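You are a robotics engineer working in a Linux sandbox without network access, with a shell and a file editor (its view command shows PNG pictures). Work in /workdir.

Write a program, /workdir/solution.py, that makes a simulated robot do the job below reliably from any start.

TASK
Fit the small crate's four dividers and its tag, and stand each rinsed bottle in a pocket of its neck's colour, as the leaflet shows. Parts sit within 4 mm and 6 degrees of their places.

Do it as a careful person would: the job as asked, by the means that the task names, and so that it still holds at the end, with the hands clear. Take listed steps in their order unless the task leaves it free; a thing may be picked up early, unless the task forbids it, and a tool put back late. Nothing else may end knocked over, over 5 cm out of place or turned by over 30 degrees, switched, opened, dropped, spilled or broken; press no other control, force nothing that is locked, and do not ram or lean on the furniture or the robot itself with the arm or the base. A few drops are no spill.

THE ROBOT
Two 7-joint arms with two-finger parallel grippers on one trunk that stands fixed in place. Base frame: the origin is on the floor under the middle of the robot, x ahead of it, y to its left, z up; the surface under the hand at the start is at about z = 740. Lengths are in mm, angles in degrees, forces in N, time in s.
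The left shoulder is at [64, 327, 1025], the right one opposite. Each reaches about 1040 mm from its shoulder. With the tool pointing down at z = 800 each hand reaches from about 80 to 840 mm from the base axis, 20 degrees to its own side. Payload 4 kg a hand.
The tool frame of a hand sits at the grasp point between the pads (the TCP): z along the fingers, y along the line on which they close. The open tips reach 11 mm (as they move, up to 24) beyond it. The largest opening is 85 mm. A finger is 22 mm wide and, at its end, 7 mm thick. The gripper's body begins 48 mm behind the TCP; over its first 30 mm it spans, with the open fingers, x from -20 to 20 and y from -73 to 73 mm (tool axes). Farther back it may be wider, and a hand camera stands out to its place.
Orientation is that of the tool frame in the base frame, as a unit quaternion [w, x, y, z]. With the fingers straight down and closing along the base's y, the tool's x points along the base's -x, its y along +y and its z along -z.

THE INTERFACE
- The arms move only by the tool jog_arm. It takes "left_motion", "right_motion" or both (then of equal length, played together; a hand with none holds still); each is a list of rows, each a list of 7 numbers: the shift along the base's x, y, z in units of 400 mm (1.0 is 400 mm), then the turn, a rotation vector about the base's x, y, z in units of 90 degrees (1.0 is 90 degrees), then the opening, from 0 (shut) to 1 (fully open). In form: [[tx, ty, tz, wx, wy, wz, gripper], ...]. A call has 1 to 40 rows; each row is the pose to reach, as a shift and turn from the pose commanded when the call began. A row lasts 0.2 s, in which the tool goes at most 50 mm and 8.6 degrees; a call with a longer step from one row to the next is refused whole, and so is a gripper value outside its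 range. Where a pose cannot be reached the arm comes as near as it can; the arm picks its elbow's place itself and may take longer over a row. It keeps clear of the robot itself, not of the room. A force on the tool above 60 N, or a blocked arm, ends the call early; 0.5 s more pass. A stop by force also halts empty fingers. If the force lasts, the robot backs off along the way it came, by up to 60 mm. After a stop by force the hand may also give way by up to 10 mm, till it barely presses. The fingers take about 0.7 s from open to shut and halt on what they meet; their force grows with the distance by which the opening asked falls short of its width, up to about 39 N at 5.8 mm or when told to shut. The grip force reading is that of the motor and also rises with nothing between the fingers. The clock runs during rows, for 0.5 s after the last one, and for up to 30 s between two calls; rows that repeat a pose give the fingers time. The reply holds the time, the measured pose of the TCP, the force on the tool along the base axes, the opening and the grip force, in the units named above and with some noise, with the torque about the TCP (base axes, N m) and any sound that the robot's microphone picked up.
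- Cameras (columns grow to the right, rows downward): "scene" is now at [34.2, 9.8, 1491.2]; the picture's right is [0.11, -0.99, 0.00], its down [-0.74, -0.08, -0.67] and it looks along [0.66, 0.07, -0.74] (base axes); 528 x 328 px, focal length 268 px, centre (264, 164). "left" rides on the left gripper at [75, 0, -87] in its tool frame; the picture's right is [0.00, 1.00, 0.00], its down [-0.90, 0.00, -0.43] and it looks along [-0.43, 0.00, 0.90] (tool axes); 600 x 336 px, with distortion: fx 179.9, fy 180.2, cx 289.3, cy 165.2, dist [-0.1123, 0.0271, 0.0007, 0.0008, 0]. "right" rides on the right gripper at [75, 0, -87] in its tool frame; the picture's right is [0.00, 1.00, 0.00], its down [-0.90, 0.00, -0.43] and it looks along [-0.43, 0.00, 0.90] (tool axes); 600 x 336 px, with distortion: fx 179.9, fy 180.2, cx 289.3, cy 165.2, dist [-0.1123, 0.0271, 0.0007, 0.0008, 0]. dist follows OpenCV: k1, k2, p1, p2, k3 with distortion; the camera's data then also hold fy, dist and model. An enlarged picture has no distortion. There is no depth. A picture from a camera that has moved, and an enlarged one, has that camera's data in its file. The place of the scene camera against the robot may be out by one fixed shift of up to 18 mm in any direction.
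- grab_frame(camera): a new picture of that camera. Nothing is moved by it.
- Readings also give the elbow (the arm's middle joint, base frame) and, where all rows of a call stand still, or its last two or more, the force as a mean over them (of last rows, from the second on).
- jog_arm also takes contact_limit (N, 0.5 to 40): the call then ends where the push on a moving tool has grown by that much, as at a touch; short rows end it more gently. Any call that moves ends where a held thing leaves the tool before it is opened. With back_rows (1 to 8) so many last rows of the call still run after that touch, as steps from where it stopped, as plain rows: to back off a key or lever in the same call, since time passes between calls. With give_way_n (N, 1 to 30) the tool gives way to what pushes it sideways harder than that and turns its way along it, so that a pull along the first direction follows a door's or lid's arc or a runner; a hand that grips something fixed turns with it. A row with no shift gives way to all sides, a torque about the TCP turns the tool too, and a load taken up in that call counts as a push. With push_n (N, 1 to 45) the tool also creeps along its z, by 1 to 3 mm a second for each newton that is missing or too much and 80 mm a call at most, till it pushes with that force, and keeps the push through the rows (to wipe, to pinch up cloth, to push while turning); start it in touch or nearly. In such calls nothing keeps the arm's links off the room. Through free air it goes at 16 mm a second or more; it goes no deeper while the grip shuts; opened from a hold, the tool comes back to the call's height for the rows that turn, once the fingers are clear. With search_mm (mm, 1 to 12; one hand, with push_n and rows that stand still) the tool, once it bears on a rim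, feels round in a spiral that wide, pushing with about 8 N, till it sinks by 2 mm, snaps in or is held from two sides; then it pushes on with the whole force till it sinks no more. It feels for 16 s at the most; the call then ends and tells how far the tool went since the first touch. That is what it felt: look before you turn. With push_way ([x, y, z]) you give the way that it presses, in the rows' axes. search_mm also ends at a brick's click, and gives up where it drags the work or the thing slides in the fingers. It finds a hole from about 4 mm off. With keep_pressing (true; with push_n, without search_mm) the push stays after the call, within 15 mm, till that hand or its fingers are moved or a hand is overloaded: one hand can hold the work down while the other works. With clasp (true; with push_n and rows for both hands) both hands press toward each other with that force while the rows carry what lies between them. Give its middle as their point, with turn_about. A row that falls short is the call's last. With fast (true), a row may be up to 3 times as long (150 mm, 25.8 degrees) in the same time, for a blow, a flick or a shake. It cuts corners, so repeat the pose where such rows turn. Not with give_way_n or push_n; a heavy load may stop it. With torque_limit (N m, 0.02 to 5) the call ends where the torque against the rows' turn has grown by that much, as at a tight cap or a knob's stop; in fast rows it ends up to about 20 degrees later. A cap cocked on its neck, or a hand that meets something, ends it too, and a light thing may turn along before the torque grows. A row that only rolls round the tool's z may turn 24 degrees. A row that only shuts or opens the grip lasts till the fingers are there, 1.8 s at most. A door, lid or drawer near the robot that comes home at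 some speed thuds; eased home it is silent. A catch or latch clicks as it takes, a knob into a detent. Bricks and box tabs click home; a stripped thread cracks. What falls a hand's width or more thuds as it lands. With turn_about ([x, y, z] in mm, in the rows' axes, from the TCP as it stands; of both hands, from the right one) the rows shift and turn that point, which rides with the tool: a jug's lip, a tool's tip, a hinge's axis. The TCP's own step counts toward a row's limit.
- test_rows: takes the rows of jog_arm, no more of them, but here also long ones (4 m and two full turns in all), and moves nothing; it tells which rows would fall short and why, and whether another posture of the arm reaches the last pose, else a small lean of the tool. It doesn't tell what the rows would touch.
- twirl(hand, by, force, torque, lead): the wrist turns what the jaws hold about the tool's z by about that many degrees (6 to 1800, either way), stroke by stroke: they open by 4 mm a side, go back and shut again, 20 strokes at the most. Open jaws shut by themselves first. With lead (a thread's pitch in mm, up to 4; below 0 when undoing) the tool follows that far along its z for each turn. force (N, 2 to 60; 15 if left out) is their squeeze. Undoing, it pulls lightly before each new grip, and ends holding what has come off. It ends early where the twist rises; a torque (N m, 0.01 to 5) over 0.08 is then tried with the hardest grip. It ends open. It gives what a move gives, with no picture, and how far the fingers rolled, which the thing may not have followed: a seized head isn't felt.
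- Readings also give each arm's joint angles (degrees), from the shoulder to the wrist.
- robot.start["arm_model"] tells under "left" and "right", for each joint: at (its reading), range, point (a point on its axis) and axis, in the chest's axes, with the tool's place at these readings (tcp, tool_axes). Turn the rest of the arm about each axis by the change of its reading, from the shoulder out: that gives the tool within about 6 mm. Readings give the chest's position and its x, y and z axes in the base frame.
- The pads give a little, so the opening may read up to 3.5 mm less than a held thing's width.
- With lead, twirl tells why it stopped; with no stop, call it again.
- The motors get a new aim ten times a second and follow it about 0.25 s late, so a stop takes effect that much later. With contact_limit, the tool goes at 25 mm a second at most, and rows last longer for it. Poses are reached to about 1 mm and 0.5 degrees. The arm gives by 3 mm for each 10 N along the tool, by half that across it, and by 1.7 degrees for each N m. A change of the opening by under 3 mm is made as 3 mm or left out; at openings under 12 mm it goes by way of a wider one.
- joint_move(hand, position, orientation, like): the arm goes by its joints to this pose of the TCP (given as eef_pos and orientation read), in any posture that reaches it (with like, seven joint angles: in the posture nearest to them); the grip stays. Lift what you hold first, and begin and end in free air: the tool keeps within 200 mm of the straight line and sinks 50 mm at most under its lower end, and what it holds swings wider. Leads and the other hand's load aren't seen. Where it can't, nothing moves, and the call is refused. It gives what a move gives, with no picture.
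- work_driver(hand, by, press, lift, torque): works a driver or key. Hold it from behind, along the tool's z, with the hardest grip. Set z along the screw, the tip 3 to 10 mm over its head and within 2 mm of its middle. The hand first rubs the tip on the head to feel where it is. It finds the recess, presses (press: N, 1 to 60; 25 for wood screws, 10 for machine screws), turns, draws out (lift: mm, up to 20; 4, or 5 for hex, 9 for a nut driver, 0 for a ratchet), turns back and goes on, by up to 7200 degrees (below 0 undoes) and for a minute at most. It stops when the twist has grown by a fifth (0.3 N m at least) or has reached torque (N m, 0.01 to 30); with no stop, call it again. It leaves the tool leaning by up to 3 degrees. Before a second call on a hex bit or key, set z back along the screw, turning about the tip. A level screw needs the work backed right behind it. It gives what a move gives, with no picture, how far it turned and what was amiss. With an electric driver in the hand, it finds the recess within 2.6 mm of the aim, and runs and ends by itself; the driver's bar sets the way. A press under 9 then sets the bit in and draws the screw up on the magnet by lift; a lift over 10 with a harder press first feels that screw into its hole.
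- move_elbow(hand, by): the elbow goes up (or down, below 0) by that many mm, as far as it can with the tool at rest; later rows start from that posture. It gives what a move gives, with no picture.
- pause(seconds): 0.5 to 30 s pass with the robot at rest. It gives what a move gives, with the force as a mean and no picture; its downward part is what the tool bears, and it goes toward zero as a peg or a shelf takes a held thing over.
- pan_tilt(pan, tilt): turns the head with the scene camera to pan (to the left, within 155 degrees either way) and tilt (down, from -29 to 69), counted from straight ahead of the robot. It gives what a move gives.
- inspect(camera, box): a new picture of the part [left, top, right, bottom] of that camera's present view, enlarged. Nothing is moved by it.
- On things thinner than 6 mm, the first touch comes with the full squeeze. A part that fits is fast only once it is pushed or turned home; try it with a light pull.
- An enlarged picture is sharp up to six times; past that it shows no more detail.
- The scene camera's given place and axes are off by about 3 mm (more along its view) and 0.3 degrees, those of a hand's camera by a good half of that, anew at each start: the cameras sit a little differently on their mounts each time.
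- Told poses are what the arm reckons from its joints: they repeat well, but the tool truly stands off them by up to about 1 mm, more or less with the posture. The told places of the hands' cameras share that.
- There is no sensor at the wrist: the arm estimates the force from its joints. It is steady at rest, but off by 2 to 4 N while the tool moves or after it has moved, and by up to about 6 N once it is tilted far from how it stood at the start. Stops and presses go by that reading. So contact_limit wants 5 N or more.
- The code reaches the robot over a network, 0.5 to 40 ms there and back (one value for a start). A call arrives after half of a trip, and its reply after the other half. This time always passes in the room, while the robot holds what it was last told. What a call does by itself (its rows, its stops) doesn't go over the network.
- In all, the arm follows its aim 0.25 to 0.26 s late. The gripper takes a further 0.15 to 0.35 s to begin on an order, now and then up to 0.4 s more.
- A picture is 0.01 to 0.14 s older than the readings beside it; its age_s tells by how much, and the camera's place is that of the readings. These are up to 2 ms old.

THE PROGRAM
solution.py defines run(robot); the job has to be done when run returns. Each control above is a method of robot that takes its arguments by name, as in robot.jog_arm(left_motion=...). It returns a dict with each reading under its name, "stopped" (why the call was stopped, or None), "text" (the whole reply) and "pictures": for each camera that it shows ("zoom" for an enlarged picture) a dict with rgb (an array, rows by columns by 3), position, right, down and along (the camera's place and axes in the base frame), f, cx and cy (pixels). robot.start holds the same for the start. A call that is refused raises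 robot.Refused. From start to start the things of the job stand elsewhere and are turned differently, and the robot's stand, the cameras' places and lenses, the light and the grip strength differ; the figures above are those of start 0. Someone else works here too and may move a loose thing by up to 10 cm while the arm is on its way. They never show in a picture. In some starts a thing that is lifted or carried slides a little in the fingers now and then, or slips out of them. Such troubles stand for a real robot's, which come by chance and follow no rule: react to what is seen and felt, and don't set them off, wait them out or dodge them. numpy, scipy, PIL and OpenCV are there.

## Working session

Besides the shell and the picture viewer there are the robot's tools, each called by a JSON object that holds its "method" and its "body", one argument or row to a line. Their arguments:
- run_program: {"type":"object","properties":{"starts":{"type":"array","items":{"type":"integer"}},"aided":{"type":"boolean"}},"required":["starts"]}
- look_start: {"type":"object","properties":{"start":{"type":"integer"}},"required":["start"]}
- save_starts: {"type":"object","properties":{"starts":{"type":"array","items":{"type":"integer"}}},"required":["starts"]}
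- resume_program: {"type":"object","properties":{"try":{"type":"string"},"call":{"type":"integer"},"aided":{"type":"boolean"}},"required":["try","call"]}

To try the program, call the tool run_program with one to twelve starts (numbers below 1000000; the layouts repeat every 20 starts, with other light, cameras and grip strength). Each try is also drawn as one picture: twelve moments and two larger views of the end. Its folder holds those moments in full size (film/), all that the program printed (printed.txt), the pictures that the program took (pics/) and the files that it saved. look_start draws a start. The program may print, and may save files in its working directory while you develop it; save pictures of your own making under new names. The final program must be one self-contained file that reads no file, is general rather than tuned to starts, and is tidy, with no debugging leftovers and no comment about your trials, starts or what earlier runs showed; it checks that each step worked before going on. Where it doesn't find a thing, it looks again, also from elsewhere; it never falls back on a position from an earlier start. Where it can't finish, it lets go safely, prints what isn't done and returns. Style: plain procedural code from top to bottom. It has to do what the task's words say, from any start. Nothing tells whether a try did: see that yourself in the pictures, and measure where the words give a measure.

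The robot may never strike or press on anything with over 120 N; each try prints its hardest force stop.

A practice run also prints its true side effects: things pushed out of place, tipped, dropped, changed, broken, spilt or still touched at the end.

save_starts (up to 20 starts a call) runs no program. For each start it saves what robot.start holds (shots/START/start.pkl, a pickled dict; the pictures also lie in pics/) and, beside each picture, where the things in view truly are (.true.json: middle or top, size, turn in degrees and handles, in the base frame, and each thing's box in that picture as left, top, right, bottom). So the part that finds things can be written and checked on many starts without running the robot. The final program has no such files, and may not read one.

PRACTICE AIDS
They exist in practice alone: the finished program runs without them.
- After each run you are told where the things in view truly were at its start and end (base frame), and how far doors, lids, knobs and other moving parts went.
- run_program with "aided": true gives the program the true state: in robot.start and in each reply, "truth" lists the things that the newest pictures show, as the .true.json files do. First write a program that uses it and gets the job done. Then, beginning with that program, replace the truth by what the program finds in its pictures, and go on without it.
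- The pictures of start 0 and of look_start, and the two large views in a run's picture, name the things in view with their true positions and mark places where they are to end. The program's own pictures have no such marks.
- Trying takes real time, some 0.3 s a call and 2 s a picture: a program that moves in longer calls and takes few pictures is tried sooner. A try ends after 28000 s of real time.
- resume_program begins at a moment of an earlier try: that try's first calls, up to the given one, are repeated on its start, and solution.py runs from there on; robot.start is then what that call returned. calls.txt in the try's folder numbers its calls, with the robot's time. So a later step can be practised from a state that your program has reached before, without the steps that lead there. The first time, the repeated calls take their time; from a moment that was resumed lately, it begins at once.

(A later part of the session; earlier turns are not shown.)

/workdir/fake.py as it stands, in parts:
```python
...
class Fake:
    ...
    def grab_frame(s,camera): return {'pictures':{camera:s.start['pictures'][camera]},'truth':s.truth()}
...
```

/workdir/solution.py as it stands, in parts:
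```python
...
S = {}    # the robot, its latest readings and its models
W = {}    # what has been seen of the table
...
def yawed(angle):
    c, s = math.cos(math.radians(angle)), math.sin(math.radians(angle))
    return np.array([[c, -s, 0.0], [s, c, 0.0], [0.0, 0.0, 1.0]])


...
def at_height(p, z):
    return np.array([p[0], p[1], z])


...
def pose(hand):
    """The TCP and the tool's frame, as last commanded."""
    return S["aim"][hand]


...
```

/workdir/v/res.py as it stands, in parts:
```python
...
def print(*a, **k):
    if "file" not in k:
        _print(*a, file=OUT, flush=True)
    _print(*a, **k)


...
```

```bash
cd /workdir; sed -n 90,200p src/dev.py; cat mkres.py; tail -45 runs/028_start219/solution.py; cat build.sh; sed -n 1804,1854p solution.py; grep -n "^def release" -A14 solution.py;  grep -n "^def lower_in" -A32 solution.py; grep -n "^def tips_below" -A6 solution.py; sed -n 15,75p solution.py
```

```text
    if kind == "see_bottle":
        b = a[1]; miss = min(np.linalg.norm((b["foot"] - pocket(W["crate"], b["colour"], s))[:2]) for s in (1, -1))
        say("BOTTLE", a[0], b["colour"], b["foot"], boff(b), f"{max([r[2] for r in D['fits']] + [0]):.2f}", f"MISS {miss:.1f}" if miss < 30 and b["foot"][2] < 760 else "")
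    if kind == "see_tag":
        say("TAG", off(W["tag"], "crate tag"), q)
    if kind == "divider_shows":
        say("DIVIDER", q, D["fits"][-1][0] - a[2])


def logged(kind):
    inner = globals()[kind]

    def outer(*a, **k):
        first = len(D["shots"]); D["fits"] = []
        if kind != "divider_shows": D["truth"] = []
        entry = pickle.loads(pickle.dumps(dict(kind=kind, n=D["n"], world=W, errors=S["errors"], args=[x for x in a if not (isinstance(x, dict) and "rgb" in x)],
                                               load={h: (S["load"][h] or {}).get("what") for h in HANDS})))
        try:
            return inner(*a, **k)
        finally:
            report(kind, a)
            D["log"].append(dict(entry, first=first, last=len(D["shots"]), truth=D["truth"], now={k: v for k, v in S["now"].items() if k not in ("pictures", "text", "arm_model", "truth")}))
            pickle.dump(dict(log=D["log"], shots=D["shots"], gains=S["gains"]), open("log.pkl", "wb"))
    globals()[kind] = outer


for kind in ("seek_divider", "survey", "calibrate", "see_crate", "see_plate", "see_bottle", "see_tag", "divider_shows"):
    logged(kind)

_attempt = attempt
_clear = clear_hands


def clear_hands():
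    import sys, traceback
    e = sys.exc_info()[1]
    if e is not None and not isinstance(e, Setback): print("UNEXPECTED", traceback.format_exc()[-900:])
    _clear()




def attempt(what, step, *a):
    say("=====", what, "t", S["now"]["time"], "cpu", round(time.process_time()))
    return _attempt(what, step, *a)


_choose = choose


def choose(hand, routes, costs, width, spare=None):
    b = _choose(hand, routes, costs, width, spare)
    say("CHOOSE", hand, len(routes), "->", b[0], "cost", round(float(b[2]), 1), "prior", None if b[0] is None else round(float(costs[b[0]]), 1), b[1])
    return b


_run = run


def run(robot):
    _run(robot)
    say("FINAL PICTURE", D["n"])
    try:
        call("pan_tilt", pan=2.0, tilt=50.0)
        crate_pictures("scene")
    except Exception as e:
        say("final picture failed", e)
"""mkres.py RUN BODYFILE: dev build that restores the state logged at the look with the tag in hand"""
import sys,pickle,base64,os
from lg import *
run='runs/'+sys.argv[1]
l=[l for l in logs(run,'see_crate') if l['load'][l['args'][0]]=='the tag'][-1]
blob=base64.b64encode(pickle.dumps(dict(world=l['world'],errors=l['errors'],gains=l['gains'],hand=l['args'][0]))).decode()
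src=open('src/dev.py').read()+f'''

import base64
def restore(robot):
    st = pickle.loads(base64.b64decode("{blob}"))
    s0 = pickle.load(open("/workdir/shots/0/start.pkl", "rb")) if "arm_model" not in robot.start else robot.start
    S.update(robot=robot, now=robot.start, load=dict.fromkeys(HANDS), grip=dict.fromkeys(HANDS, FULL_OPENING),
             arm={{hand: read_arm_model(s0, hand) for hand in HANDS}}, aim={{}})
    begin_seeing(); W.update(st["world"]); S.update(errors=st["errors"], gains=st["gains"])
    hand = st["hand"]
    S["grip"][hand] = 0.0
    for h in HANDS: note_aim(h)
    S["load"][hand] = dict(what="the tag", width=TAG_WIDTH, wide=TAG_OPENING, trail=[])
    D["n"] = 100
    return hand
'''+open(sys.argv[2]).read()
open('v/res.py','w').write(src); os.system('./build.sh v/res.py'); print('call',l['n'],l['args'][0])
    try:
        call("pan_tilt", pan=2.0, tilt=50.0)
        crate_pictures("scene")
    except Exception as e:
        say("final picture failed", e)


import base64
def restore(robot):
    st = pickle.loads(base64.b64decode("gASVPRUAAAAAAAB9lCiMBXdvcmxklH2UKIwHYm90dGxlc5RdlCh9lCiMBmNvbG91cpSMBWdyZWVulIwEZm9vdJSMFm51bXB5Ll9jb3JlLm11bHRpYXJyYXmUjAxfcmVjb25zdHJ1Y3SUk5SMBW51bXB5lIwHbmRhcnJheZSTlEsAhZRDAWKUh5RSlChLAUsDhZRoDIwFZHR5cGWUk5SMAmY4lImIh5RSlChLA4wBPJROTk5K/////0r/////SwB0lGKJQxiDcp1aRWaEQFRXmq+HfGtAAAAAAABQh0CUdJRijARheGlzlGgLaA5LAIWUaBCHlFKUKEsBSwOFlGgYiUMYAAAAAAAAAAAAAAAAAAAAAAAAAAAAAPA/lHSUYowEc2lkZZRLAXV9lChoBowGb3JhbmdllGgIaAtoDksAhZRoEIeUUpQoSwFLA4WUaBiJQxh2WmMz12OEQPHVDSqN3GJAAAAAAABQh0CUdJRiaB1oC2gOSwCFlGgQh5RSlChLAUsDhZRoGIlDGAAAAAAAAAAAAAAAAAAAAAAAAAAAAADwP5R0lGJoJEsBdX2UKGgGaCZoCGgLaA5LAIWUaBCHlFKUKEsBSwOFlGgYiUMYHToAktg7gkAkNvbGReZiQAAAAAAAUIdAlHSUYmgdaAtoDksAhZRoEIeUUpQoSwFLA4WUaBiJQxgAAAAAAAAAAAAAAAAAAAAAAAAAAAAA8D+UdJRiaCRK/////3V9lChoBmgHaAhoC2gOSwCFlGgQh5RSlChLAUsDhZRoGIlDGCpSOrlGPoJAiLeCTECGa0AAAAAAAFCHQJR0lGJoHWgLaA5LAIWUaBCHlFKUKEsBSwOFlGgYiUMYAAAAAAAAAAAAAAAAAAAAAAAAAAAAAPA/lHSUYmgkSv////91fZQoaAaMBHBpbmuUaAhoC2gOSwCFlGgQh5RSlChLAUsDhZRoGIlDGGlCKQxpYYRAG6kCSSV5VEAAAAAAAFCHQJR0lGJoHWgLaA5LAIWUaBCHlFKUKEsBSwOFlGgYiUMYAAAAAAAAAAAAAAAAAAAAAAAAAAAAAPA/lHSUYmgkSwF1fZQoaAaMBnB1cnBsZZRoCGgLaA5LAIWUaBCHlFKUKEsBSwOFlGgYiUMYXCrv5PpehECgMk3vgckpQAAAAAAAUIdAlHSUYmgdaAtoDksAhZRoEIeUUpQoSwFLA4WUaBiJQxgAAAAAAAAAAAAAAAAAAAAAAAAAAAAA8D+UdJRiaCRLAXV9lChoBmhOaAhoC2gOSwCFlGgQh5RSlChLAUsDhZRoGIlDGBAixmpqOYJAgmnTgpaMVEA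AAAAAAFCHQJR0lGJoHWgLaA5LAIWUaBCHlFKUKEsBSwOFlGgYiUMYAAAAAAAAAAAAAAAAAAAAAAAAAAAAAPA/lHSUYmgkSv////91fZQoaAZoXGgIaAtoDksAhZRoEIeUUpQoSwFLA4WUaBiJQxgQcs0zlzaCQBUpBtBoFC1AAVe/w7lQh0CUdJRiaB1oC2gOSwCFlGgQh5RSlChLAUsDhZRoGIlDGAAAAAAAAAAAAAAAAAAAAAAAAAAAAADwP5R0lGJoJEr/////dWWMBnBsYXRlc5RdlIwDdGFnlGgLaA5LAIWUaBCHlFKUKEsBSwOFlGgYiUMYSz86TUxVeUA4+IIzXRFCQNQ0cbFIVVjAlHSUYowGbGV0X2lulI+UKEdAYQAAAAAAAEdAUUAAAAAAAIaUR0BhAAAAAAAARwAAAAAAAAAAhpRHQGEAAAAAAABHwFFAAAAAAACGlEdAcSAAAAAAAEcAAAAAAAAAAIaUkIwHZW1wdGllZJSPlChHQGEAAAAAAABHwFQAAAAAAABHwEEAAAAAAACHlEdAYQAAAAAAAEdAVAAAAAAAAEcAAAAAAAAAAIeUR0BhAAAAAAAAR8BUAAAAAAAARwAAAAAAAAAAh5RHQHEgAAAAAABHAAAAAAAAAABHQEEAAAAAAACHlJCMBWJveGVzlH2UKIwFY3JhdGWUaAtoDksAhZRoEIeUUpQoSwFLA4WUaBiJQxhDvhTPoE6DQLKKd2vYIl1AbFRq+CSQVsCUdJRiaAtoDksAhZRoEIeUUpQoSwFLAoWUaBiJQxAAAAAAACBjQAAAAAAAgFRAlHSUYkdAiuAAAAAAAIeUjAN0dWKUaAtoDksAhZRoEIeUUpQoSwFLA4WUaBiJQxgAAAAAAACDQAAAAAAA4HHAAAAAAABAVsCUdJRiaAtoDksAhZRoEIeUUpQoSwFLAoWUaBiJQxAAAAAAACBnQAAAAAAAoGJAlHSUYkdAiVAAAAAAAIeUjA5sZWFmbGV0J3MgZm9vdJRoCYwGc2NhbGFylJOUaBWMAmY4lImIh5RSlChLA2gZTk5OSv////9K/////0sAdJRiQwgAAAAAAACNQJSGlFKUaLhou0MIAAAAAAAAbMCUhpRSlEcAAAAAAAAAAIeUR0BeAAAAAAAAR0BwAAAAAAAAhpRHQIswAAAAAACHlIwHbGVhZmxldJRouGi7QwgAAAAAAPCNQJSGlFKUaLhou0MIAAAAAAAAbMCUhpRSlEcAAAAAAAAAAIeUR0BZAAAAAAAAR0BwAAAAAAAAhpRHQI9oAAAAAACHlIwEcmFja5RoC2gOSwCFlGgQh5RSlChLAUsDhZRoGIlDGAAAAAAAAHxAAAAAAABAXEAAAAAAAEBYwJR0lGJoC2gOSwCFlGgQh5RSlChLAUsChZRoGIlDEAAAAAAAwGJAAAAAAABARkCUdJRiR0CH8AAAAAAAh5R1jAZncm91bmSUXZQoaAtoDksAhZRoEIeUUpQoSwFLAoWUaBiJQxD833sOVIiBQOmkFncks2xAlHSUYmgLaA5LAIWUaBCHlFKUKEsBSwKFlGgYiUMQ5ihJObcehUD0U4q84J9sQJR0lGJoC2gOSwCFlGgQh5RSlChLAUsChZRoGIlDELLOZPIOfoFA8J2r9phlLsCUdJRiaAtoDksAhZRoEIeUUpQoSwFLAoWUaBiJQxCcFzIdchSFQECtcJ/UmS/AlHSUYmgLaA5LAIWUaBCHlFKUKEsBSwKFlGgYiUMQYFPDaSfqekAMX+UpKDhsQJR0lGJoC2gOSwCFlGgQh5RSlChLAUsChZRoGIlDEAK0xt+LyH5AhlYhl3lWa0CUdJRiaAtoDksAhZRoEIeUUpQoSwFLAoWUaBiJQxD+SzkgdDd5QFhoFXKZZynAlHSUYmgLaA5LAIWUaBCHlFKUKEsBSwKFlGgYiUMQoKw8ltgVfUBg+CpPQcEzwJR0lGJoC2gOSwCFlGgQh5RSlChLAUsChZRoGIlDEHvRaXogUn9AeEWOcPh6YsCUdJRiaAtoDksAhZRoEIeUUpQoSwFLAoWUaBiJQxBzaPb4my2GQJGnvd94BmLAlHSUYmgLaA5LAIWUaBCHlFKUKEsBSwKFlGgYiUMQGi8TDsikf0A4LCGQw7x7wJR0lGJoC2gOSwCFlGgQh5RSlChLAUsChZRoGIlDEEIXy8LvVoZARN24x4OCe8CUdJRiaAtoDksAhZRoEIeUUpQoSwFLAoWUaBiJQxBtLC9jwaOEQFvChEFG43NAlHSUYmgLaA5LAIWUaBCHlFKUKEsBSwKFlGgYiUMQjiyayEPxfkDsIEn+/h99QJR0lGJoC2gOSwCFlGgQh5RSlChLAUsChZRoGIlDEJbsHmIkPn5AXB0HEcjodUCUdJRiaAt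oDksAhZRoEIeUUpQoSwFLAoWUaBiJQxAhuBHJmjiEQMp6iIVetX9AlHSUYmgLaA5LAIWUaBCHlFKUKEsBSwKFlGgYiUMQpCJH9IydhkCNoZmPM9p5wJR0lGJoC2gOSwCFlGgQh5RSlChLAUsChZRoGIlDEL+z3mwEm4ZAy5YGGkNHcMCUdJRiaAtoDksAhZRoEIeUUpQoSwFLAoWUaBiJQxCNFrUOS59/QGtHpL+v+3TAlHSUYmgLaA5LAIWUaBCHlFKUKEsBSwKFlGgYiUMQ6Byea/Sgf0AioAJWCtxmwJR0lGJoC2gOSwCFlGgQh5RSlChLAUsChZRoGIlDEFQ8yXOqlYFAll1rPrrabUCUdJRiaAtoDksAhZRoEIeUUpQoSwFLAoWUaBiJQxD/UwxACiyFQBa20IQyv21AlHSUYmgLaA5LAIWUaBCHlFKUKEsBSwKFlGgYiUMQMdF+Tf2GgUDgO3Ze4dQXwJR0lGJoC2gOSwCFlGgQh5RSlChLAUsChZRoGIlDENzowRldHYVA8CvLkdhFG8CUdJRiaAtoDksAhZRoEIeUUpQoSwFLAoWUaBiJQxAKLvLbTQt7QKCVE0nbXG1AlHSUYmgLaA5LAIWUaBCHlFKUKEsBSwKFlGgYiUMQwHiGlKzofkAChTTa5WlsQJR0lGJoC2gOSwCFlGgQh5RSlChLAUsChZRoGIlDEECHeWtTN3lAoEAhjXZ5CsCUdJRiaAtoDksAhZRoEIeUUpQoSwFLAoWUaBiJQxD20Q0kshR9QAhaOZG0zSXAlHSUYmgLaA5LAIWUaBCHlFKUKEsBSwKFlGgYiUMQe9FpeiBSf0B4RY5w+HphwJR0lGJoC2gOSwCFlGgQh5RSlChLAUsChZRoGIlDEHNo9vibLYZAkae933gGYcCUdJRiaAtoDksAhZRoEIeUUpQoSwFLAoWUaBiJQxAaLxMOyKR/QDgsIZDDPHvAlHSUYmgLaA5LAIWUaBCHlFKUKEsBSwKFlGgYiUMQQhfLwu9WhkBE3bjHgwJ7wJR0lGJoC2gOSwCFlGgQh5RSlChLAUsChZRoGIlDEFhExiU8rYRAx3+66w9udECUdJRiaAtoDksAhZRoEIeUUpQoSwFLAoWUaBiJQxDStiZ/9gV/QLPuw0zKpX1AlHSUYmgLaA5LAIWUaBCHlFKUKEsBSwKFlGgYiUMQE9w3LqFRfkCbzGurL3B2QJR0lGJoC2gOSwCFlGgQh5RSlChLAUsChZRoGIlDEJWQRz85PYRAImMwzR8agECUdJRiaAtoDksAhZRoEIeUUpQoSwFLAoWUaBiJQxDvxpA3A6eGQKgtIgLlOHnAlHSUYmgLaA5LAIWUaBCHlFKUKEsBSwKFlGgYiUMQapLsk1+lhkAkaMQH91hvwJR0lGJoC2gOSwCFlGgQh5RSlChLAUsChZRoGIlDEGzyY3Jlt39AchmDzOxgdMCUdJRiaAtoDksAhZRoEIeUUpQoSwFLAoWUaBiJQxBmhjCUDLl/QIkxDNSPb2XAlHSUYmgLaA5LAIWUaBCHlFKUKEsBSwKFlGgYiUMQXUnfpDCNgUCqvLGYB8xtQJR0lGJoC2gOSwCFlGgQh5RSlChLAUsChZRoGIlDEKKP7DmVI4VAfrwnfpW9bUCUdJRiaAtoDksAhZRoEIeUUpQoSwFLAoWUaBiJQxCUoVwufYWBQKCcQvVPsBnAlHSUYmgLaA5LAIWUaBCHlFKUKEsBSwKFlGgYiUMQ2edpw+EbhUAwooJGk34bwJR0lGJoC2gOSwCFlGgQh5RSlChLAUsChZRoGIlDEAou8ttN+3pAoJUTSdt8bUCUdJRiaAtoDksAhZRoEIeUUpQoSwFLAoWUaBiJQxDAeIaUrNh+QAKFNNrliWxAlHSUYmgLaA5LAIWUaBCHlFKUKEsBSwKFlGgYiUMQQId5a1MneUCgQCGNdnkCwJR0lGJoC2gOSwCFlGgQh5RSlChLAUsChZRoGIlDEPbRDSSyBH1ACFo5kbTNI8CUdJRiaAtoDksAhZRoEIeUUpQoSwFLAoWUaBiJQxB70Wl6IFJ/QHhFjnD4emHAlHSUYmgLaA5LAIWUaBCHlFKUKEsBSwKFlGgYiUMQc2j2+JsthkCRp73feAZhwJR0lGJoC2gOSwCFlGgQh5RSlChLAUsChZRoGIlDEBovEw7IpH9AOCwhkMM8e8CUdJRiaAtoDksAhZRoEIeUUpQoSwFLAoWUaBiJQxBCF8vC71aGQETduMeDAnvAlHSUYmgLaA5LAIWUaBCHlFKUKEsBSwKFlGgYiUMQmF0qLsprhEA/zOmTq2NrQJR0lGJoC2gOSwCFlGgQh5RSlChLAUsChZRoGIlDEDnalX+eaYRAycyx8q/DYkCUdJRiaAtoDksAhZR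oEIeUUpQoSwFLAoWUaBiJQxBc2keXn0GCQEXaA61ezGJAlHSUYmgLaA5LAIWUaBCHlFKUKEsBSwKFlGgYiUMQu13cRctDgkC72TtOWmxrQJR0lGJoC2gOSwCFlGgQh5RSlChLAUsChZRoGIlDEL1pm8HWu4RAkKJLJj1JVUCUdJRiaAtoDksAhZRoEIeUUpQoSwFLAoWUaBiJQxDAySyCl/J+QI0DFXBZsX1AlHSUYmgLaA5LAIWUaBCHlFKUKEsBSwKFlGgYiUMQurcSN3Gef0As3hQMbINlwJR0lGJoC2gOSwCFlGgQh5RSlChLAUsChZRoGIlDEMvYOv6cnn9A7j9PzahRdMCUdJRiZYwHY3Jvd2RlZJRdlIwKbGVmdF9ib3VuZJRouGi7QwgAAAAAABCBQJSGlFKUjAlmYXJfYm91bmSUaLhou0MIAAAAAACAj0CUhpRSlIwFc3RhbGWUiYwIc2V0YmFja3OUSwBommiddYwGZXJyb3JzlH2UKIwFc2NlbmWUaAtoDksAhZRoEIeUUpQoSwFLBoWUaBiJQzCjG6CfueAjwPIedVx3+iFA8wNKWUuRKUAAAAAAAAAAAAAAAAAAAAAAAAAAAAAAAACUdJRijARsZWZ0lGgLaA5LAIWUaBCHlFKUKEsBSwaFlGgYiUMwnqiJhaX027+ldw+jO07Sv193Dx48VRXADRQHx+lTqr/qyxfiJEmVP0RZ7pEUbHI/lHSUYowFcmlnaHSUaAtoDksAhZRoEIeUUpQoSwFLBoWUaBiJQzCTA3jc5Eziv/hiCIBWQnE/Ahfe9vAW7r/DS9Ga9Emnv5DxfRqtVXC/1jZv9rZgwL+UdJRidYwFZ2FpbnOUfZQojAVzY2VuZZRoC2gOSwCFlGgQh5RSlChLAUsDhZRoFYwCZjSUiYiHlFKUKEsDaBlOTk5K/////0r/////SwB0lGKJQwzQWHw/EVJ/P5KAgj+UdJRijAVyaWdodJRoC2gOSwCFlGgQh5RSlChLAUsDhZRqdAIAAIlDDD+xeD90U4E/c6CCP5R0lGKMBGxlZnSUaAtoDksAhZRoEIeUUpQoSwFLA4WUanQCAACJQwygano/q6iAP8Jzgj+UdJRidYwEaGFuZJRqZAIAAHUu"))
    s0 = pickle.load(open("/workdir/shots/0/start.pkl", "rb")) if "arm_model" not in robot.start else robot.start
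    S.update(robot=robot, now=robot.start, load=dict.fromkeys(HANDS), grip=dict.fromkeys(HANDS, FULL_OPENING),
             arm={hand: read_arm_model(s0, hand) for hand in HANDS}, aim={})
    begin_seeing(); W.update(st["world"]); S.update(errors=st["errors"], gains=st["gains"])
    hand = st["hand"]
    S["grip"][hand] = 0.0
    for h in HANDS: note_aim(h)
    S["load"][hand] = dict(what="the tag", width=TAG_WIDTH, wide=TAG_OPENING, trail=[])
    D["n"] = 100
    return hand

def run(robot):
    hand = restore(robot)
    crate0 = W["crate"].copy()
    ex, ey = yawed(W["crate"][2]).T[:2]
    tilt = 10 if pose(hand)[1][:, 0] @ ex < 0 else -10
    def tag(what):
        call("pause", seconds=1.0)
        tr = [t for t in call("grab_frame", camera=hand)["truth"] + call("grab_frame", camera="scene")["truth"] if t["name"] == "crate tag"][0]
        print(what, (tr["centre"] - at_height(crate0, 0)) @ yawed(crate0[2]), tr["tilt"], np.array(S["now"][hand + "_contact_force"]) @ yawed(crate0[2]))
    W["crate"] = crate0 + 4.5 * ex - 0.7 * ey
    beside, entry, (p, R) = holder_route(tilt, 5.5)
    move(hand, beside, step=20.0)
    lower_in(hand, entry, (p - 7.0 * UP, R), (2.5, 18.0), TAG_NUDGES * (np.sign(tilt), 1.0), limit=11.0)
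    tag("in")
    release(hand, UP * 40.0)
    tag("released")
    W["crate"] = crate0
    press_home(hand, "the tag", at_height(holder(), HOLDER_FLOOR + TAG_HEIGHT), pose(hand)[1])
    tag("pressed")
    for dx in (3, 1.5, 0, -1.5, -3):
        W["crate"] = crate0 + dx * ex
        straighten_tag(hand)
        tag(f"straightened {dx}")
        move(hand, (at_height(pose(hand)[0], 944), R))
#!/bin/sh
# build.sh [dev file] -> solution.py
cd /workdir; cat src/a_base.py src/b_plan.py src/c_see.py $(ls src/d_*.py 2>/dev/null) src/e_steps.py $1 > solution.py; python3 -m py_compile solution.py

def let_go(hand):
    if S["load"][hand] is not None:
        release(hand, UP * 60.0)


def clear_hands():
    """Leave both hands empty and out of the way, whatever went before."""
    for hand in HANDS:
        steps = [put_back] if holding(hand) and not (hand == "left" and holding("right")) else []
        for step in steps + [let_go, go_home]:
            try:
                step(hand)
            except Exception as trouble:
                print(f"While clearing the {hand} hand: {trouble}")


def attempt(what, step, *arguments):
    """Do a step; whatever goes wrong, clear the hands, look at everything anew and try again."""
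    for setbacks in range(TRIES):
        W["setbacks"] = setbacks
        try:
            if W["stale"]:
                survey(thorough=setbacks >= 2)
            if len(W["crowded"]):
                make_room()
            step(*arguments)
            return True
        except Exception as trouble:
            print(f"Setback with {what}: {trouble}")
            clear_hands()
            W["stale"] = True
    return False


def run(robot):
    S.update(robot=robot, now=robot.start, load=dict.fromkeys(HANDS), grip=dict.fromkeys(HANDS, FULL_OPENING),
             arm={hand: read_arm_model(robot.start, hand) for hand in HANDS}, aim={})
    for hand in HANDS:
        note_aim(hand)
    begin_seeing()
    clear_hands()
    for hand in ("right", "left"):
        attempt(f"the {hand} camera", calibrate, hand)
    steps = [("the long divider", fit_divider, LONG, 0.0)]
    steps += [(f"short divider {k + 1}", fit_divider, SHORT, (k - 1) * PITCH) for k in range(3)]
    steps += [(f"{colour} bottle {rank + 1}", crate_bottle, colour, rank) for colour in COLOURS for rank in (0, 1)]
    steps += [("the tag", fit_tag)]
    undone = [step[0] for step in itertools.dropwhile(lambda step: attempt(*step), steps)]
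    clear_hands()
    print("Not done: " + ", ".join(undone) if undone else "The dividers, the bottles and the tag are in the crate.")
1195:def release(hand, away):
1196-    """Open the fingers and draw them straight away."""
1197-    set_grip(hand, S["load"][hand]["wide"])
1198-    S["load"][hand] = None
1199-    move(hand, shifted(hand, away), step=30.0)
1200-
1201-
1202-def lower_in(hand, entry, end, stops, nudges, limit=7.0):
1203-    """Lower the load from the entry pose toward the end pose; it is in if it stops within this range over the end.
1204-
1205-    Where it lands on a rim or passes by instead, it is lifted and tried again with the next nudge. Nudges are given
1206-    along the way that the hand faces, in which a load can swing between the fingers, and across that.
1207-    """
1208-    for along, across in nudges:
1209-        nudge = yawed(facing(entry[1])) @ [along, across, 0.0]
1202:def lower_in(hand, entry, end, stops, nudges, limit=7.0):
1203-    """Lower the load from the entry pose toward the end pose; it is in if it stops within this range over the end.
1204-
1205-    Where it lands on a rim or passes by instead, it is lifted and tried again with the next nudge. Nudges are given
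1206-    along the way that the hand faces, in which a load can swing between the fingers, and across that.
1207-    """
1208-    for along, across in nudges:
1209-        nudge = yawed(facing(entry[1])) @ [along, across, 0.0]
1210-        move(hand, (entry[0] + nudge, entry[1]), step=20.0)
1211-        feel(hand, (end[0] + nudge, end[1]), limit, first=26.0, last=14.0)
1212-        if not holding(hand):
1213-            raise Setback(f"{S['load'][hand]['what']} left the fingers")
1214-        if stops[0] < S["now"][hand + "_eef_pos"][2] - end[0][2] < stops[1]:
1215-            return
1216-        move(hand, (entry[0] + nudge, entry[1]), step=20.0)
1217-    raise Setback(f"{S['load'][hand]['what']} does not go in")
1218-
1219-
1220-def tips_below(R):
1221-    """How far the lowest corner of the shut fingers is below the TCP."""
1222-    return FINGER_HALF * abs(R[2, 0]) - TIP * R[2, 2]
1223-
1224-
1225-def press_home(hand, what, top, R):
1226-    """Press on a part's top edge with shut fingers and tell by the touch that it is down."""
1227-    goal = top + tips_below(R) * UP - at_height(TIP * R[:, 2], 0.0)
1228-    set_grip(hand, 0.0)
1229-    move(hand, (at_height(goal, pose(hand)[0][2]), R))
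1230-    feel(hand, (goal - UP * 22.0, R), limit=10.0, last=30.0)
1231-    proud = pose(hand)[0][2] - goal[2]
1232-    move(hand, shifted(hand, UP * 30.0))
1233-    if not -7.0 < proud < 3.5:
1234-        raise Setback(f"{what} is not seated")
1220:def tips_below(R):
1221-    """How far the lowest corner of the shut fingers is below the TCP."""
1222-    return FINGER_HALF * abs(R[2, 0]) - TIP * R[2, 2]
1223-
1224-
1225-def press_home(hand, what, top, R):
1226-    """Press on a part's top edge with shut fingers and tell by the touch that it is down."""
# ---------------------------------------------------------------------------- the things

TABLE = 740.0
MIDDLE = np.array([580.0, 60.0, 0.0])      # of the part of the table that is searched
COLOURS = ("green", "orange", "pink", "purple")
PITCH = 69.0                       # from pocket to pocket
RIM = TABLE + 120.0
FLOOR = TABLE + 6.0                # inside the crate
CRATE_HALF = np.array([153.0, 82.0])
RIM_CORNERS = [(x, y, RIM) for x in (-150.0, 150.0) for y in (-90.0, 90.0)]
HOLDER_X, HOLDER_TOP, HOLDER_FLOOR = 145.5, TABLE + 102.0, TABLE + 75.0
LONG, SHORT, DIVIDER_HEIGHT, THICK = 274.0, 136.0, 110.0, 3.0
TAG_WIDTH, TAG_HEIGHT = 50.0, 75.0
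CORNER = 4.0                       # the radius of a divider's corners
RACK_HALF, RACK_FLOOR, RACK_TOP = np.array([150.0, 44.5]), TABLE + 8.0, TABLE + 26.0
RACK_SLOTS = [(LONG, 0.0, 34.0), (SHORT, -80.0, 0.0), (SHORT, 80.0, 0.0), (SHORT, -80.0, -34.0)]
TUB_HALF, TUB_RIM = np.array([185.0, 149.0]), TABLE + 70.0
BOTTLE_HEIGHT, BOTTLE_RADIUS, COLLAR_RADIUS = 228.0, 29.0, 18.0
COLLAR_MIDDLE, COLLAR_GRIP, BODY_GRIP = 205.0, 215.0, 100.0        # above the bottle's foot
WALL_MIDDLE, WALL_THICK = 75.5, 13.0       # of the crate's long walls, at the rim
CLUTTER_TOP = TABLE + 270.0        # nothing on the table is taller
PATCH_Y, PATCH_HALF = 75.15, (24.25, 5.15)  # of the coloured patches on the rim
HUES = {                           # hue, its tolerance, least and most saturation
    "red": (3, 11, 0.4, 2), "orange": (25, 11, 0.64, 2), "yellow": (47, 10, 0.42, 2),
    "green": (100, 30, 0.42, 2), "teal": (179, 14, 0.3, 2), "blue": (222, 16, 0.35, 2),
    "purple": (275, 31, 0.3, 2), "pink": (333, 22, 0.25, 0.68), "brown": (27, 10, 0.33, 0.7)}

# ---------------------------------------------------------------------------- the robot

HANDS = ("left", "right")
UP = np.array([0.0, 0.0, 1.0])
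FINGERS_DOWN = np.diag([1.0, -1.0, -1.0])  # the hand's camera is on the far side
HOME = np.array([0.0, -8.0, 0.0, 72.0, 0.0, 90.0, 0.0])
CAMERA = np.array([75.0, 0.0, -87.0])      # in the tool's frame
WRIST_BACK = 309.0                 # from the TCP to the wrist's middle
WRIST_REACH = 715.0                # from the shoulder, with the elbow still a little bent
FULL_OPENING = 85.0
TIP = 24.0                         # from the TCP to the ends of the shut fingers
FINGER_HALF = 11.0                 # of a finger's width
UNFIT = 1000.0                     # the cost from which a route is not taken

# ---------------------------------------------------------------------------- how things are handled

PLATE_GRIP, TAG_GRIP = DIVIDER_HEIGHT - 8.0, TAG_HEIGHT - 3.0      # the TCP above their lower edge
BODY_SHORT = 4.0                   # the TCP stays this far short of a lying bottle's axis
PLATE_OPENING, TAG_OPENING, COLLAR_OPENING, BODY_OPENING = 24.0, 62.0, 56.0, 68.0
PLATE_CARRY, BOTTLE_CARRY = RIM + PLATE_GRIP + 18.0, RIM + COLLAR_GRIP + 20.0    # heights of the TCP
TAG_CARRY, HAND_OVER = RIM + TAG_GRIP + 8.0, TABLE + 210.0
PLATE_TILTS, BOTTLE_TILTS, TAG_TILTS = (0, 12, -12, 25, -25), (0, 14, 27, 40), (10, 17, 25)
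SWIVELS = np.array([0.0, -25.0, 25.0, -50.0, 50.0, -80.0, 80.0])
CENTRED = 2.0                      # a bottle this near to its pocket's middle is left there
TRIES = 5                          # at each step
TAG_LEANS = (5.5, 0.0)             # of the tag against the crate's wall, on its way into the holder
NUDGES = 1.5 * np.array([(0, 0), (1, 0), (-1, 0), (2, 0), (-2, 0), (0, 1), (0, -1), (3, 0), (-3, 0)])
TAG_NUDGES = 0.75 * np.array(list(itertools.product((0, 5), (0, 2, -2, 1, -1, 3, -3, 4, -4, 5, -5))))

S = {}    # the robot, its latest readings and its models
W = {}    # what has been seen of the table


class Setback(Exception):
```

```bash
cd /workdir && cat > src/tagdev.py <<'E'


# ======== development hooks: the tag's true pose after each step ========
import pickle
np.set_printoptions(precision=1, suppress=True, linewidth=220)
D = {"n": 0, "on": False}
_call = call


def call(control, **a):
    r = _call(control, **a)
    D["n"] += 1
    if D["on"] and control == "jog_arm":
        h = "left" if "left_motion" in a else "right"
        ax = yawed(W["crate"][2])
        print(f"   #{D['n']} {h[0]} p={(np.array(r[h+'_eef_pos']) - at_height(W['crate'], 0)) @ ax} F={np.array(r[h+'_contact_force']) @ ax} o={r[h+'_opening']}",
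              "lim" if "contact_limit" in a else "", (r["stopped"] or "")[:30])
    return r


def tag_truth(what, hand):
    call("pause", seconds=0.5)
    T = call("grab_frame", camera=hand)["truth"] + call("grab_frame", camera="scene")["truth"]
    t = [x for x in T if x["name"] == "crate tag"]; c = [x for x in T if x["name"] == "small crate"]
    if t and c:
        t, c = t[0], c[0]
        ax = yawed(c["yaw"]); mid = np.array([*c["centre"][:2], 0.0]) - 4.5 * ax[:, 0]
        print("TAG", what, (np.array(t["centre"]) - mid) @ ax, "tilt", t["tilt"], "foot/top", t["foot_top_z"], "raw", t["centre"], c["centre"], c["yaw"],
              "belief off", (at_height(W["crate"], 0) - mid) @ ax, "call", D["n"])
    else:
        print("TAG", what, "not shown", bool(t), bool(c))


_let, _straighten = let_tag_in, straighten_tag


def let_tag_in():
    hand = _let()
    D["on"] = True
    pickle.dump(dict(world=W, errors=S["errors"], gains=S["gains"], hand=hand, n=D["n"], grip=S["grip"], aim=S["aim"], arm=S["arm"]), open("state.pkl", "wb"))
    print("tool z", pose(hand)[1][:, 2] @ yawed(W["crate"][2]) * 10, "tool x", pose(hand)[1][:, 0] @ yawed(W["crate"][2]) * 10)
    tag_truth("released", hand)
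    return hand


def straighten_tag(hand):
    tag_truth("pressed", hand)
    _straighten(hand)
    tag_truth("straightened", hand)
    D["on"] = False
E
./build.sh src/tagdev.py && head -1854 solution.py | cmp - sol_029.py && echo ok
```

```text
ok
```

{"method": "run_program", "body": {
  "starts": [252,256,259],
  "aided": true
}}

```text
start 252: the program ran to its end; ended at 823 s after 581 calls; force stops 0; side effects: none; picture: runs/031_start252/film.png
truly, at the start (base frame, mm): small crate middle [702.0, 43.0, 800.0], turned -88.0 degrees; long divider middle [535.0, 70.0, 803.0], turned -96.0 degrees; short divider middle [509.0, 153.0, 803.0], turned -96.0 degrees; short divider middle [493.0, -7.0, 803.0], turned -96.0 degrees; short divider middle [475.0, 156.0, 803.0], turned -96.0 degrees; crate tag middle [459.0, -3.0, 785.0], turned -96.0 degrees; green-necked bottle middle [635.0, -290.0, 772.0], turned 91.0 degrees; green-necked bottle middle [612.0, 324.0, 854.0], turned -148.0 degrees; orange-necked bottle middle [639.0, -442.0, 772.0], turned -89.0 degrees; orange-necked bottle middle [491.0, 290.0, 854.0], turned -24.0 degrees; pink-necked bottle middle [641.0, -214.0, 772.0], turned 91.0 degrees; pink-necked bottle middle [777.0, 250.0, 854.0], turned 119.0 degrees; purple-necked bottle middle [645.0, -366.0, 772.0], turned 91.0 degrees; purple-necked bottle middle [505.0, 381.0, 854.0], turned 156.0 degrees; divider rack middle [501.0, 73.0, 753.0], turned -96.0 degrees; small tub middle [640.0, -328.0, 775.0], turned -89.0 degrees
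truly, at the end (base frame, mm): small crate middle [703.0, 43.0, 800.0], turned -88.0 degrees; long divider middle [703.0, 47.0, 801.0], turned -87.0 degrees; short divider middle [703.0, 47.0, 801.0], turned -178.0 degrees; short divider middle [700.0, 116.0, 801.0], turned 2.0 degrees; short divider middle [707.0, -22.0, 801.0], turned -178.0 degrees; crate tag middle [709.0, -98.0, 852.0], turned 2.0 degrees; green-necked bottle middle [664.0, 151.0, 860.0], turned -17.0 degrees; green-necked bottle middle [734.0, 153.0, 860.0], turned -161.0 degrees; orange-necked bottle middle [666.0, 80.0, 860.0], turned 82.0 degrees; orange-necked bottle middle [738.0, 84.0, 860.0], turned -63.0 degrees; pink-necked bottle middle [671.0, 11.0, 860.0], turned -177.0 degrees; pink-necked bottle middle [741.0, 15.0, 860.0], turned 72.0 degrees; purple-necked bottle middle [674.0, -57.0, 860.0], turned 115.0 degrees; purple-necked bottle middle [742.0, -54.0, 860.0], turned 45.0 degrees
truly, parts that move: marble slides from 0 (shut) to 53 (open) mm: -0 at the start, -0 to -0 on the way, -0 at the end
tool z [-1.8 -0.  -9.8] tool x [-9.8 -0.   1.8]
TAG released [145.6   1.1 852. ] tilt 0 foot/top [815.0, 890.0] raw [709.0, -98.0, 852.0] [703.0, 43.0, 800.0] -88.0 belief off [1.1 0.5 0. ] call 565
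   #566 r p=[151.7  -0.2 931.7] F=[-0.9  0.4  1. ] o=0.0  
   #567 r p=[149.7   0.1 931.9] F=[-0.8  0.2  2.2] o=0.0  
   #568 r p=[149.7   0.7 913.3] F=[-1.4  0.8  1.6] o=0.0 lim stopped in row 11 (right hand)
   #569 r p=[149.8  -0.3 943.5] F=[-2.3 -0.5  0.2] o=0.0  
TAG pressed [145.6   1.1 852. ] tilt 0 foot/top [815.0, 890.0] raw [709.0, -98.0, 852.0] [703.0, 43.0, 800.0] -88.0 belief off [1.1 0.5 0. ] call 572
   #573 r p=[174.2  -0.9 932.6] F=[-2.  -1.9  0.1] o=0.0  
   #574 r p=[173.5   0.2 903.9] F=[-1.2 -1.7  0.2] o=0.0  
   #575 r p=[162.8  -0.2 903.5] F=[-1.5 -0.3 -0.3] o=0.0 lim 
   #576 r p=[168.4  -0.1 934.2] F=[-1.3 -1.4  1.7] o=0.0  
TAG straightened [145.6   1.1 852. ] tilt 0 foot/top [815.0, 890.0] raw [709.0, -98.0, 852.0] [703.0, 43.0, 800.0] -88.0 belief off [1.1 0.5 0. ] call 579
The dividers, the bottles and the tag are in the crate.

start 256: the program ran to its end; ended at 843 s after 599 calls; force stops 0; side effects: none; picture: runs/031_start256/film.png
truly, at the start (base frame, mm): small crate middle [630.0, 214.0, 800.0], turned 79.0 degrees; long divider middle [380.0, 102.0, 803.0], turned -91.0 degrees; short divider middle [347.0, 183.0, 803.0], turned -91.0 degrees; short divider middle [344.0, 23.0, 803.0], turned -91.0 degrees; short divider middle [313.0, 184.0, 803.0], turned -91.0 degrees; crate tag middle [310.0, 24.0, 785.0], turned -91.0 degrees; green-necked bottle middle [478.0, -245.0, 772.0], turned 86.0 degrees; green-necked bottle middle [443.0, 102.0, 854.0], turned 95.0 degrees; orange-necked bottle middle [467.0, -397.0, 772.0], turned -94.0 degrees; orange-necked bottle middle [403.0, 461.0, 854.0], turned -155.0 degrees; pink-necked bottle middle [492.0, -170.0, 772.0], turned 86.0 degrees; pink-necked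 bottle middle [558.0, 445.0, 854.0], turned 57.0 degrees; purple-necked bottle middle [480.0, -321.0, 772.0], turned 86.0 degrees; purple-necked bottle middle [342.0, 365.0, 854.0], turned 126.0 degrees; divider rack middle [346.0, 103.0, 753.0], turned -91.0 degrees; small tub middle [479.0, -283.0, 775.0], turned -94.0 degrees
truly, at the end (base frame, mm): small crate middle [630.0, 214.0, 800.0], turned 79.0 degrees; long divider middle [630.0, 210.0, 801.0], turned -101.0 degrees; short divider middle [630.0, 210.0, 801.0], turned -11.0 degrees; short divider middle [617.0, 142.0, 801.0], turned -11.0 degrees; short divider middle [644.0, 277.0, 801.0], turned -11.0 degrees; crate tag middle [659.0, 354.0, 852.0], turned 169.0 degrees; green-necked bottle middle [578.0, 114.0, 860.0], turned -23.0 degrees; green-necked bottle middle [645.0, 101.0, 860.0], turned 104.0 degrees; orange-necked bottle middle [590.0, 183.0, 860.0], turned 172.0 degrees; orange-necked bottle middle [658.0, 168.0, 860.0], turned 117.0 degrees; pink-necked bottle middle [603.0, 250.0, 860.0], turned 152.0 degrees; pink-necked bottle middle [671.0, 237.0, 860.0], turned -15.0 degrees; purple-necked bottle middle [615.0, 319.0, 860.0], turned 129.0 degrees; purple-necked bottle middle [684.0, 305.0, 860.0], turned -144.0 degrees
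truly, parts that move: marble slides from 0 (shut) to 53 (open) mm: -0 at the start, -0 to -0 on the way, -0 at the end
Setback with the long divider: the left hand has no clear way to the long divider
tool z [-1.7  0.  -9.8] tool x [-9.8 -0.   1.7]
TAG released [145.5  -2.1 852. ] tilt 0 foot/top [815.0, 890.0] raw [659.0, 352.0, 852.0] [630.0, 214.0, 800.0] 79.0 belief off [-0.4 -1.5  0. ] call 583
   #584 l p=[151.1  -0.1 927. ] F=[ 0.8 -1.4  0.1] o=0.0  
   #585 l p=[149.7   0.3 926.9] F=[ 1.5 -1.6  0.2] o=0.0  
   #586 l p=[150.3   0.3 913.2] F=[-1.1 -1.8  2.5] o=0.0 lim stopped in row 9 (left hand): 
   #587 l p=[150.4   0.2 943.1] F=[-1.2 -0.5 -0.6] o=0.0  
TAG pressed [145.5  -2.1 852. ] tilt 0 foot/top [815.0, 890.0] raw [659.0, 352.0, 852.0] [630.0, 214.0, 800.0] 79.0 belief off [-0.4 -1.5  0. ] call 590
   #591 l p=[173.3   0.6 932.2] F=[-2.2 -0.3  0.9] o=0.0  
   #592 l p=[173.2  -0.1 903. ] F=[-1.1 -0.1  0.9] o=0.0  
   #593 l p=[161.8  -0.1 903. ] F=[ 0.  -1.1  0. ] o=0.0 lim 
   #594 l p=[168.3   0.1 933.5] F=[ 1.  -1.3 -0.1] o=0.0  
TAG straightened [147.5  -1.8 852. ] tilt 0 foot/top [815.0, 890.0] raw [659.0, 354.0, 852.0] [630.0, 214.0, 800.0] 79.0 belief off [-0.4 -1.5  0. ] call 597
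The dividers, the bottles and the tag are in the crate.

start 259: the program ran to its end; ended at 791 s after 560 calls; force stops 0; side effects: none; picture: runs/031_start259/film.png
truly, at the start (base frame, mm): small crate middle [617.0, 112.0, 800.0], turned -90.0 degrees; long divider middle [481.0, 108.0, 803.0], turned -97.0 degrees; short divider middle [457.0, 192.0, 803.0], turned -97.0 degrees; short divider middle [438.0, 33.0, 803.0], turned -97.0 degrees; short divider middle [423.0, 196.0, 803.0], turned -97.0 degrees; crate tag middle [404.0, 37.0, 785.0], turned -97.0 degrees; green-necked bottle middle [608.0, -249.0, 772.0], turned 90.0 degrees; green-necked bottle middle [661.0, 328.0, 854.0], turned 139.0 degrees; orange-necked bottle middle [608.0, -401.0, 772.0], turned -90.0 degrees; orange-necked bottle middle [484.0, 361.0, 854.0], turned 1.0 degrees; pink-necked bottle middle [616.0, -173.0, 772.0], turned 90.0 degrees; pink-necked bottle middle [648.0, 518.0, 854.0], turned -166.0 degrees; purple-necked bottle middle [616.0, -325.0, 772.0], turned 90.0 degrees; purple-necked bottle middle [496.0, 477.0, 854.0], turned 163.0 degrees; divider rack middle [447.0, 112.0, 753.0], turned -97.0 degrees; small tub middle [612.0, -287.0, 775.0], turned -90.0 degrees
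truly, at the end (base frame, mm): small crate middle [617.0, 112.0, 800.0], turned -91.0 degrees; long divider middle [617.0, 116.0, 801.0], turned -90.0 degrees; short divider middle [617.0, 47.0, 801.0], turned -1.0 degrees; short divider middle [618.0, 186.0, 801.0], turned 179.0 degrees; short divider middle [618.0, 116.0, 801.0], turned 180.0 degrees; crate tag middle [617.0, -30.0, 853.0], turned 180.0 degrees; green-necked bottle middle [585.0, 219.0, 860.0], turned -12.0 degrees; green-necked bottle middle [654.0, 219.0, 860.0], turned 131.0 degrees; orange-necked bottle middle [583.0, 151.0, 860.0], turned 93.0 degrees; orange-necked bottle middle [653.0, 151.0, 860.0], turned -44.0 degrees; pink-necked bottle middle [584.0, 82.0, 860.0], turned 157.0 degrees; pink-necked bottle middle [652.0, 82.0, 860.0], turned 27.0 degrees; purple-necked bottle middle [581.0, 11.0, 860.0], turned 126.0 degrees; purple-necked bottle middle [651.0, 11.0, 860.0], turned 91.0 degrees
truly, parts that move: marble slides from 0 (shut) to 53 (open) mm: -0 at the start, -0 to -0 on the way, -0 at the end
tool z [-1.8 -0.  -9.8] tool x [ 9.8 -0.  -1.8]
TAG released [146.5   1.5 852. ] tilt 0 foot/top [815.0, 890.0] raw [616.0, -30.0, 852.0] [617.0, 112.0, 800.0] -91.0 belief off [0.9 0.4 0. ] call 544
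   #545 r p=[150.3   0.4 919.8] F=[ 1.6  1.2 -0.2] o=0.0  
   #546 r p=[150.3   0.4 919.8] F=[ 1.6  1.2 -0.3] o=0.0  
   #547 r p=[149.4  -0.1 913.6] F=[2.7 1.1 1.3] o=0.0 lim stopped in row 7 (right hand):
   #548 r p=[150.4  -0.3 943.3] F=[ 0.9  1.1 -0.1] o=0.0  
TAG pressed [146.5   2.5 853. ] tilt 0 foot/top [815.0, 890.0] raw [617.0, -30.0, 853.0] [617.0, 112.0, 800.0] -91.0 belief off [0.9 0.4 0. ] call 551
   #552 r p=[173.2   0.3 932.8] F=[ 1.1  1.6 -0.2] o=0.0  
   #553 r p=[173.3  -0.8 903.3] F=[0.9 1.1 0.4] o=0.0  
   #554 r p=[162.1  -0.5 904.1] F=[ 1.6 -0.1 -0.5] o=0.0 lim 
   #555 r p=[168.8  -0.1 934.3] F=[ 2.3  0.4 -1.2] o=0.0  
TAG straightened [146.5   2.5 853. ] tilt 0 foot/top [815.0, 890.0] raw [617.0, -30.0, 853.0] [617.0, 112.0, 800.0] -91.0 belief off [0.9 0.4 0. ] call 558
The dividers, the bottles and the tag are in the crate.
```

```bash
cd /workdir && for s in 252 256 259; do echo $s; tail -14 runs/030_start$s/calls.txt | tr '\n' ';'; echo; done; cat > solution.py <<'E'
import numpy as np
def run(robot):
    T = []
    for cam in ("scene", "left", "right"):
        T += robot.grab_frame(camera=cam)["truth"]
    for n in ("crate tag", "small crate"):
        print([t for t in T if t["name"] == n][:1])
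E
```

```text
252
591 835.8 s jog_arm;592 840.1 s jog_arm;593 841.4 s jog_arm;594 842.9 s jog_arm;595 844.6 s jog_arm;596 845.7 s jog_arm;597 848.2 s jog_arm;598 849.4 s jog_arm;599 850.8 s jog_arm;600 852.1 s jog_arm;601 853.6 s jog_arm;602 855.7 s jog_arm;603 857.2 s jog_arm;604 861.7 s joint_move;
256
577 812.5 s jog_arm;578 816.9 s jog_arm;579 818.2 s jog_arm;580 819.5 s jog_arm;581 821.0 s jog_arm;582 822.2 s jog_arm;583 824.5 s jog_arm;584 825.7 s jog_arm;585 827.0 s jog_arm;586 828.3 s jog_arm;587 829.9 s jog_arm;588 831.2 s jog_arm;589 832.7 s jog_arm;590 838.6 s joint_move;
259
562 782.7 s jog_arm;563 786.6 s jog_arm;564 788.0 s jog_arm;565 789.3 s jog_arm;566 791.0 s jog_arm;567 792.1 s jog_arm;568 794.6 s jog_arm;569 795.7 s jog_arm;570 797.0 s jog_arm;571 798.3 s jog_arm;572 799.8 s jog_arm;573 801.1 s jog_arm;574 802.6 s jog_arm;575 808.5 s joint_move;
```

{"method": "resume_program", "body": {
  "try": "030_start252",
  "call": 604,
  "aided": true
}}

```text
start 252: the program ran to its end; ended at 860 s after 3 calls; force stops 0; side effects: none; picture: runs/032_start252/film.png
truly, at the start (base frame, mm): small crate middle [702.0, 43.0, 800.0], turned -88.0 degrees; long divider middle [535.0, 70.0, 803.0], turned -96.0 degrees; short divider middle [509.0, 153.0, 803.0], turned -96.0 degrees; short divider middle [493.0, -7.0, 803.0], turned -96.0 degrees; short divider middle [475.0, 156.0, 803.0], turned -96.0 degrees; crate tag middle [459.0, -3.0, 785.0], turned -96.0 degrees; green-necked bottle middle [635.0, -290.0, 772.0], turned 91.0 degrees; green-necked bottle middle [612.0, 324.0, 854.0], turned -148.0 degrees; orange-necked bottle middle [639.0, -442.0, 772.0], turned -89.0 degrees; orange-necked bottle middle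 [491.0, 290.0, 854.0], turned -24.0 degrees; pink-necked bottle middle [641.0, -214.0, 772.0], turned 91.0 degrees; pink-necked bottle middle [777.0, 250.0, 854.0], turned 119.0 degrees; purple-necked bottle middle [645.0, -366.0, 772.0], turned 91.0 degrees; purple-necked bottle middle [505.0, 381.0, 854.0], turned 156.0 degrees; divider rack middle [501.0, 73.0, 753.0], turned -96.0 degrees; small tub middle [640.0, -328.0, 775.0], turned -89.0 degrees
truly, at the end (base frame, mm): small crate middle [703.0, 43.0, 800.0], turned -88.0 degrees; long divider middle [703.0, 47.0, 801.0], turned -88.0 degrees; short divider middle [703.0, 47.0, 801.0], turned -178.0 degrees; short divider middle [700.0, 116.0, 801.0], turned 2.0 degrees; short divider middle [706.0, -22.0, 801.0], turned -178.0 degrees; crate tag middle [709.0, -99.0, 852.0], turned 2.0 degrees; green-necked bottle middle [664.0, 149.0, 860.0], turned -17.0 degrees; green-necked bottle middle [735.0, 153.0, 860.0], turned -161.0 degrees; orange-necked bottle middle [667.0, 80.0, 860.0], turned 94.0 degrees; orange-necked bottle middle [737.0, 83.0, 860.0], turned -64.0 degrees; pink-necked bottle middle [671.0, 11.0, 860.0], turned -178.0 degrees; pink-necked bottle middle [740.0, 14.0, 860.0], turned 76.0 degrees; purple-necked bottle middle [674.0, -57.0, 860.0], turned 113.0 degrees; purple-necked bottle middle [743.0, -53.0, 860.0], turned 46.0 degrees
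[{'name': 'crate tag', 'centre': [709.0, -99.0, 852.0], 'size': [50.0, 3.0, 75.0], 'yaw': 2.0, 'tilt': 0, 'foot_top_z': [815.0, 890.0]}]
[{'name': 'small crate', 'centre': [703.0, 43.0, 800.0], 'size': [297.0, 164.0, 120.0], 'yaw': -88.0, 'tilt': 0, 'foot_top_z': [740.0, 860.0]}]
```

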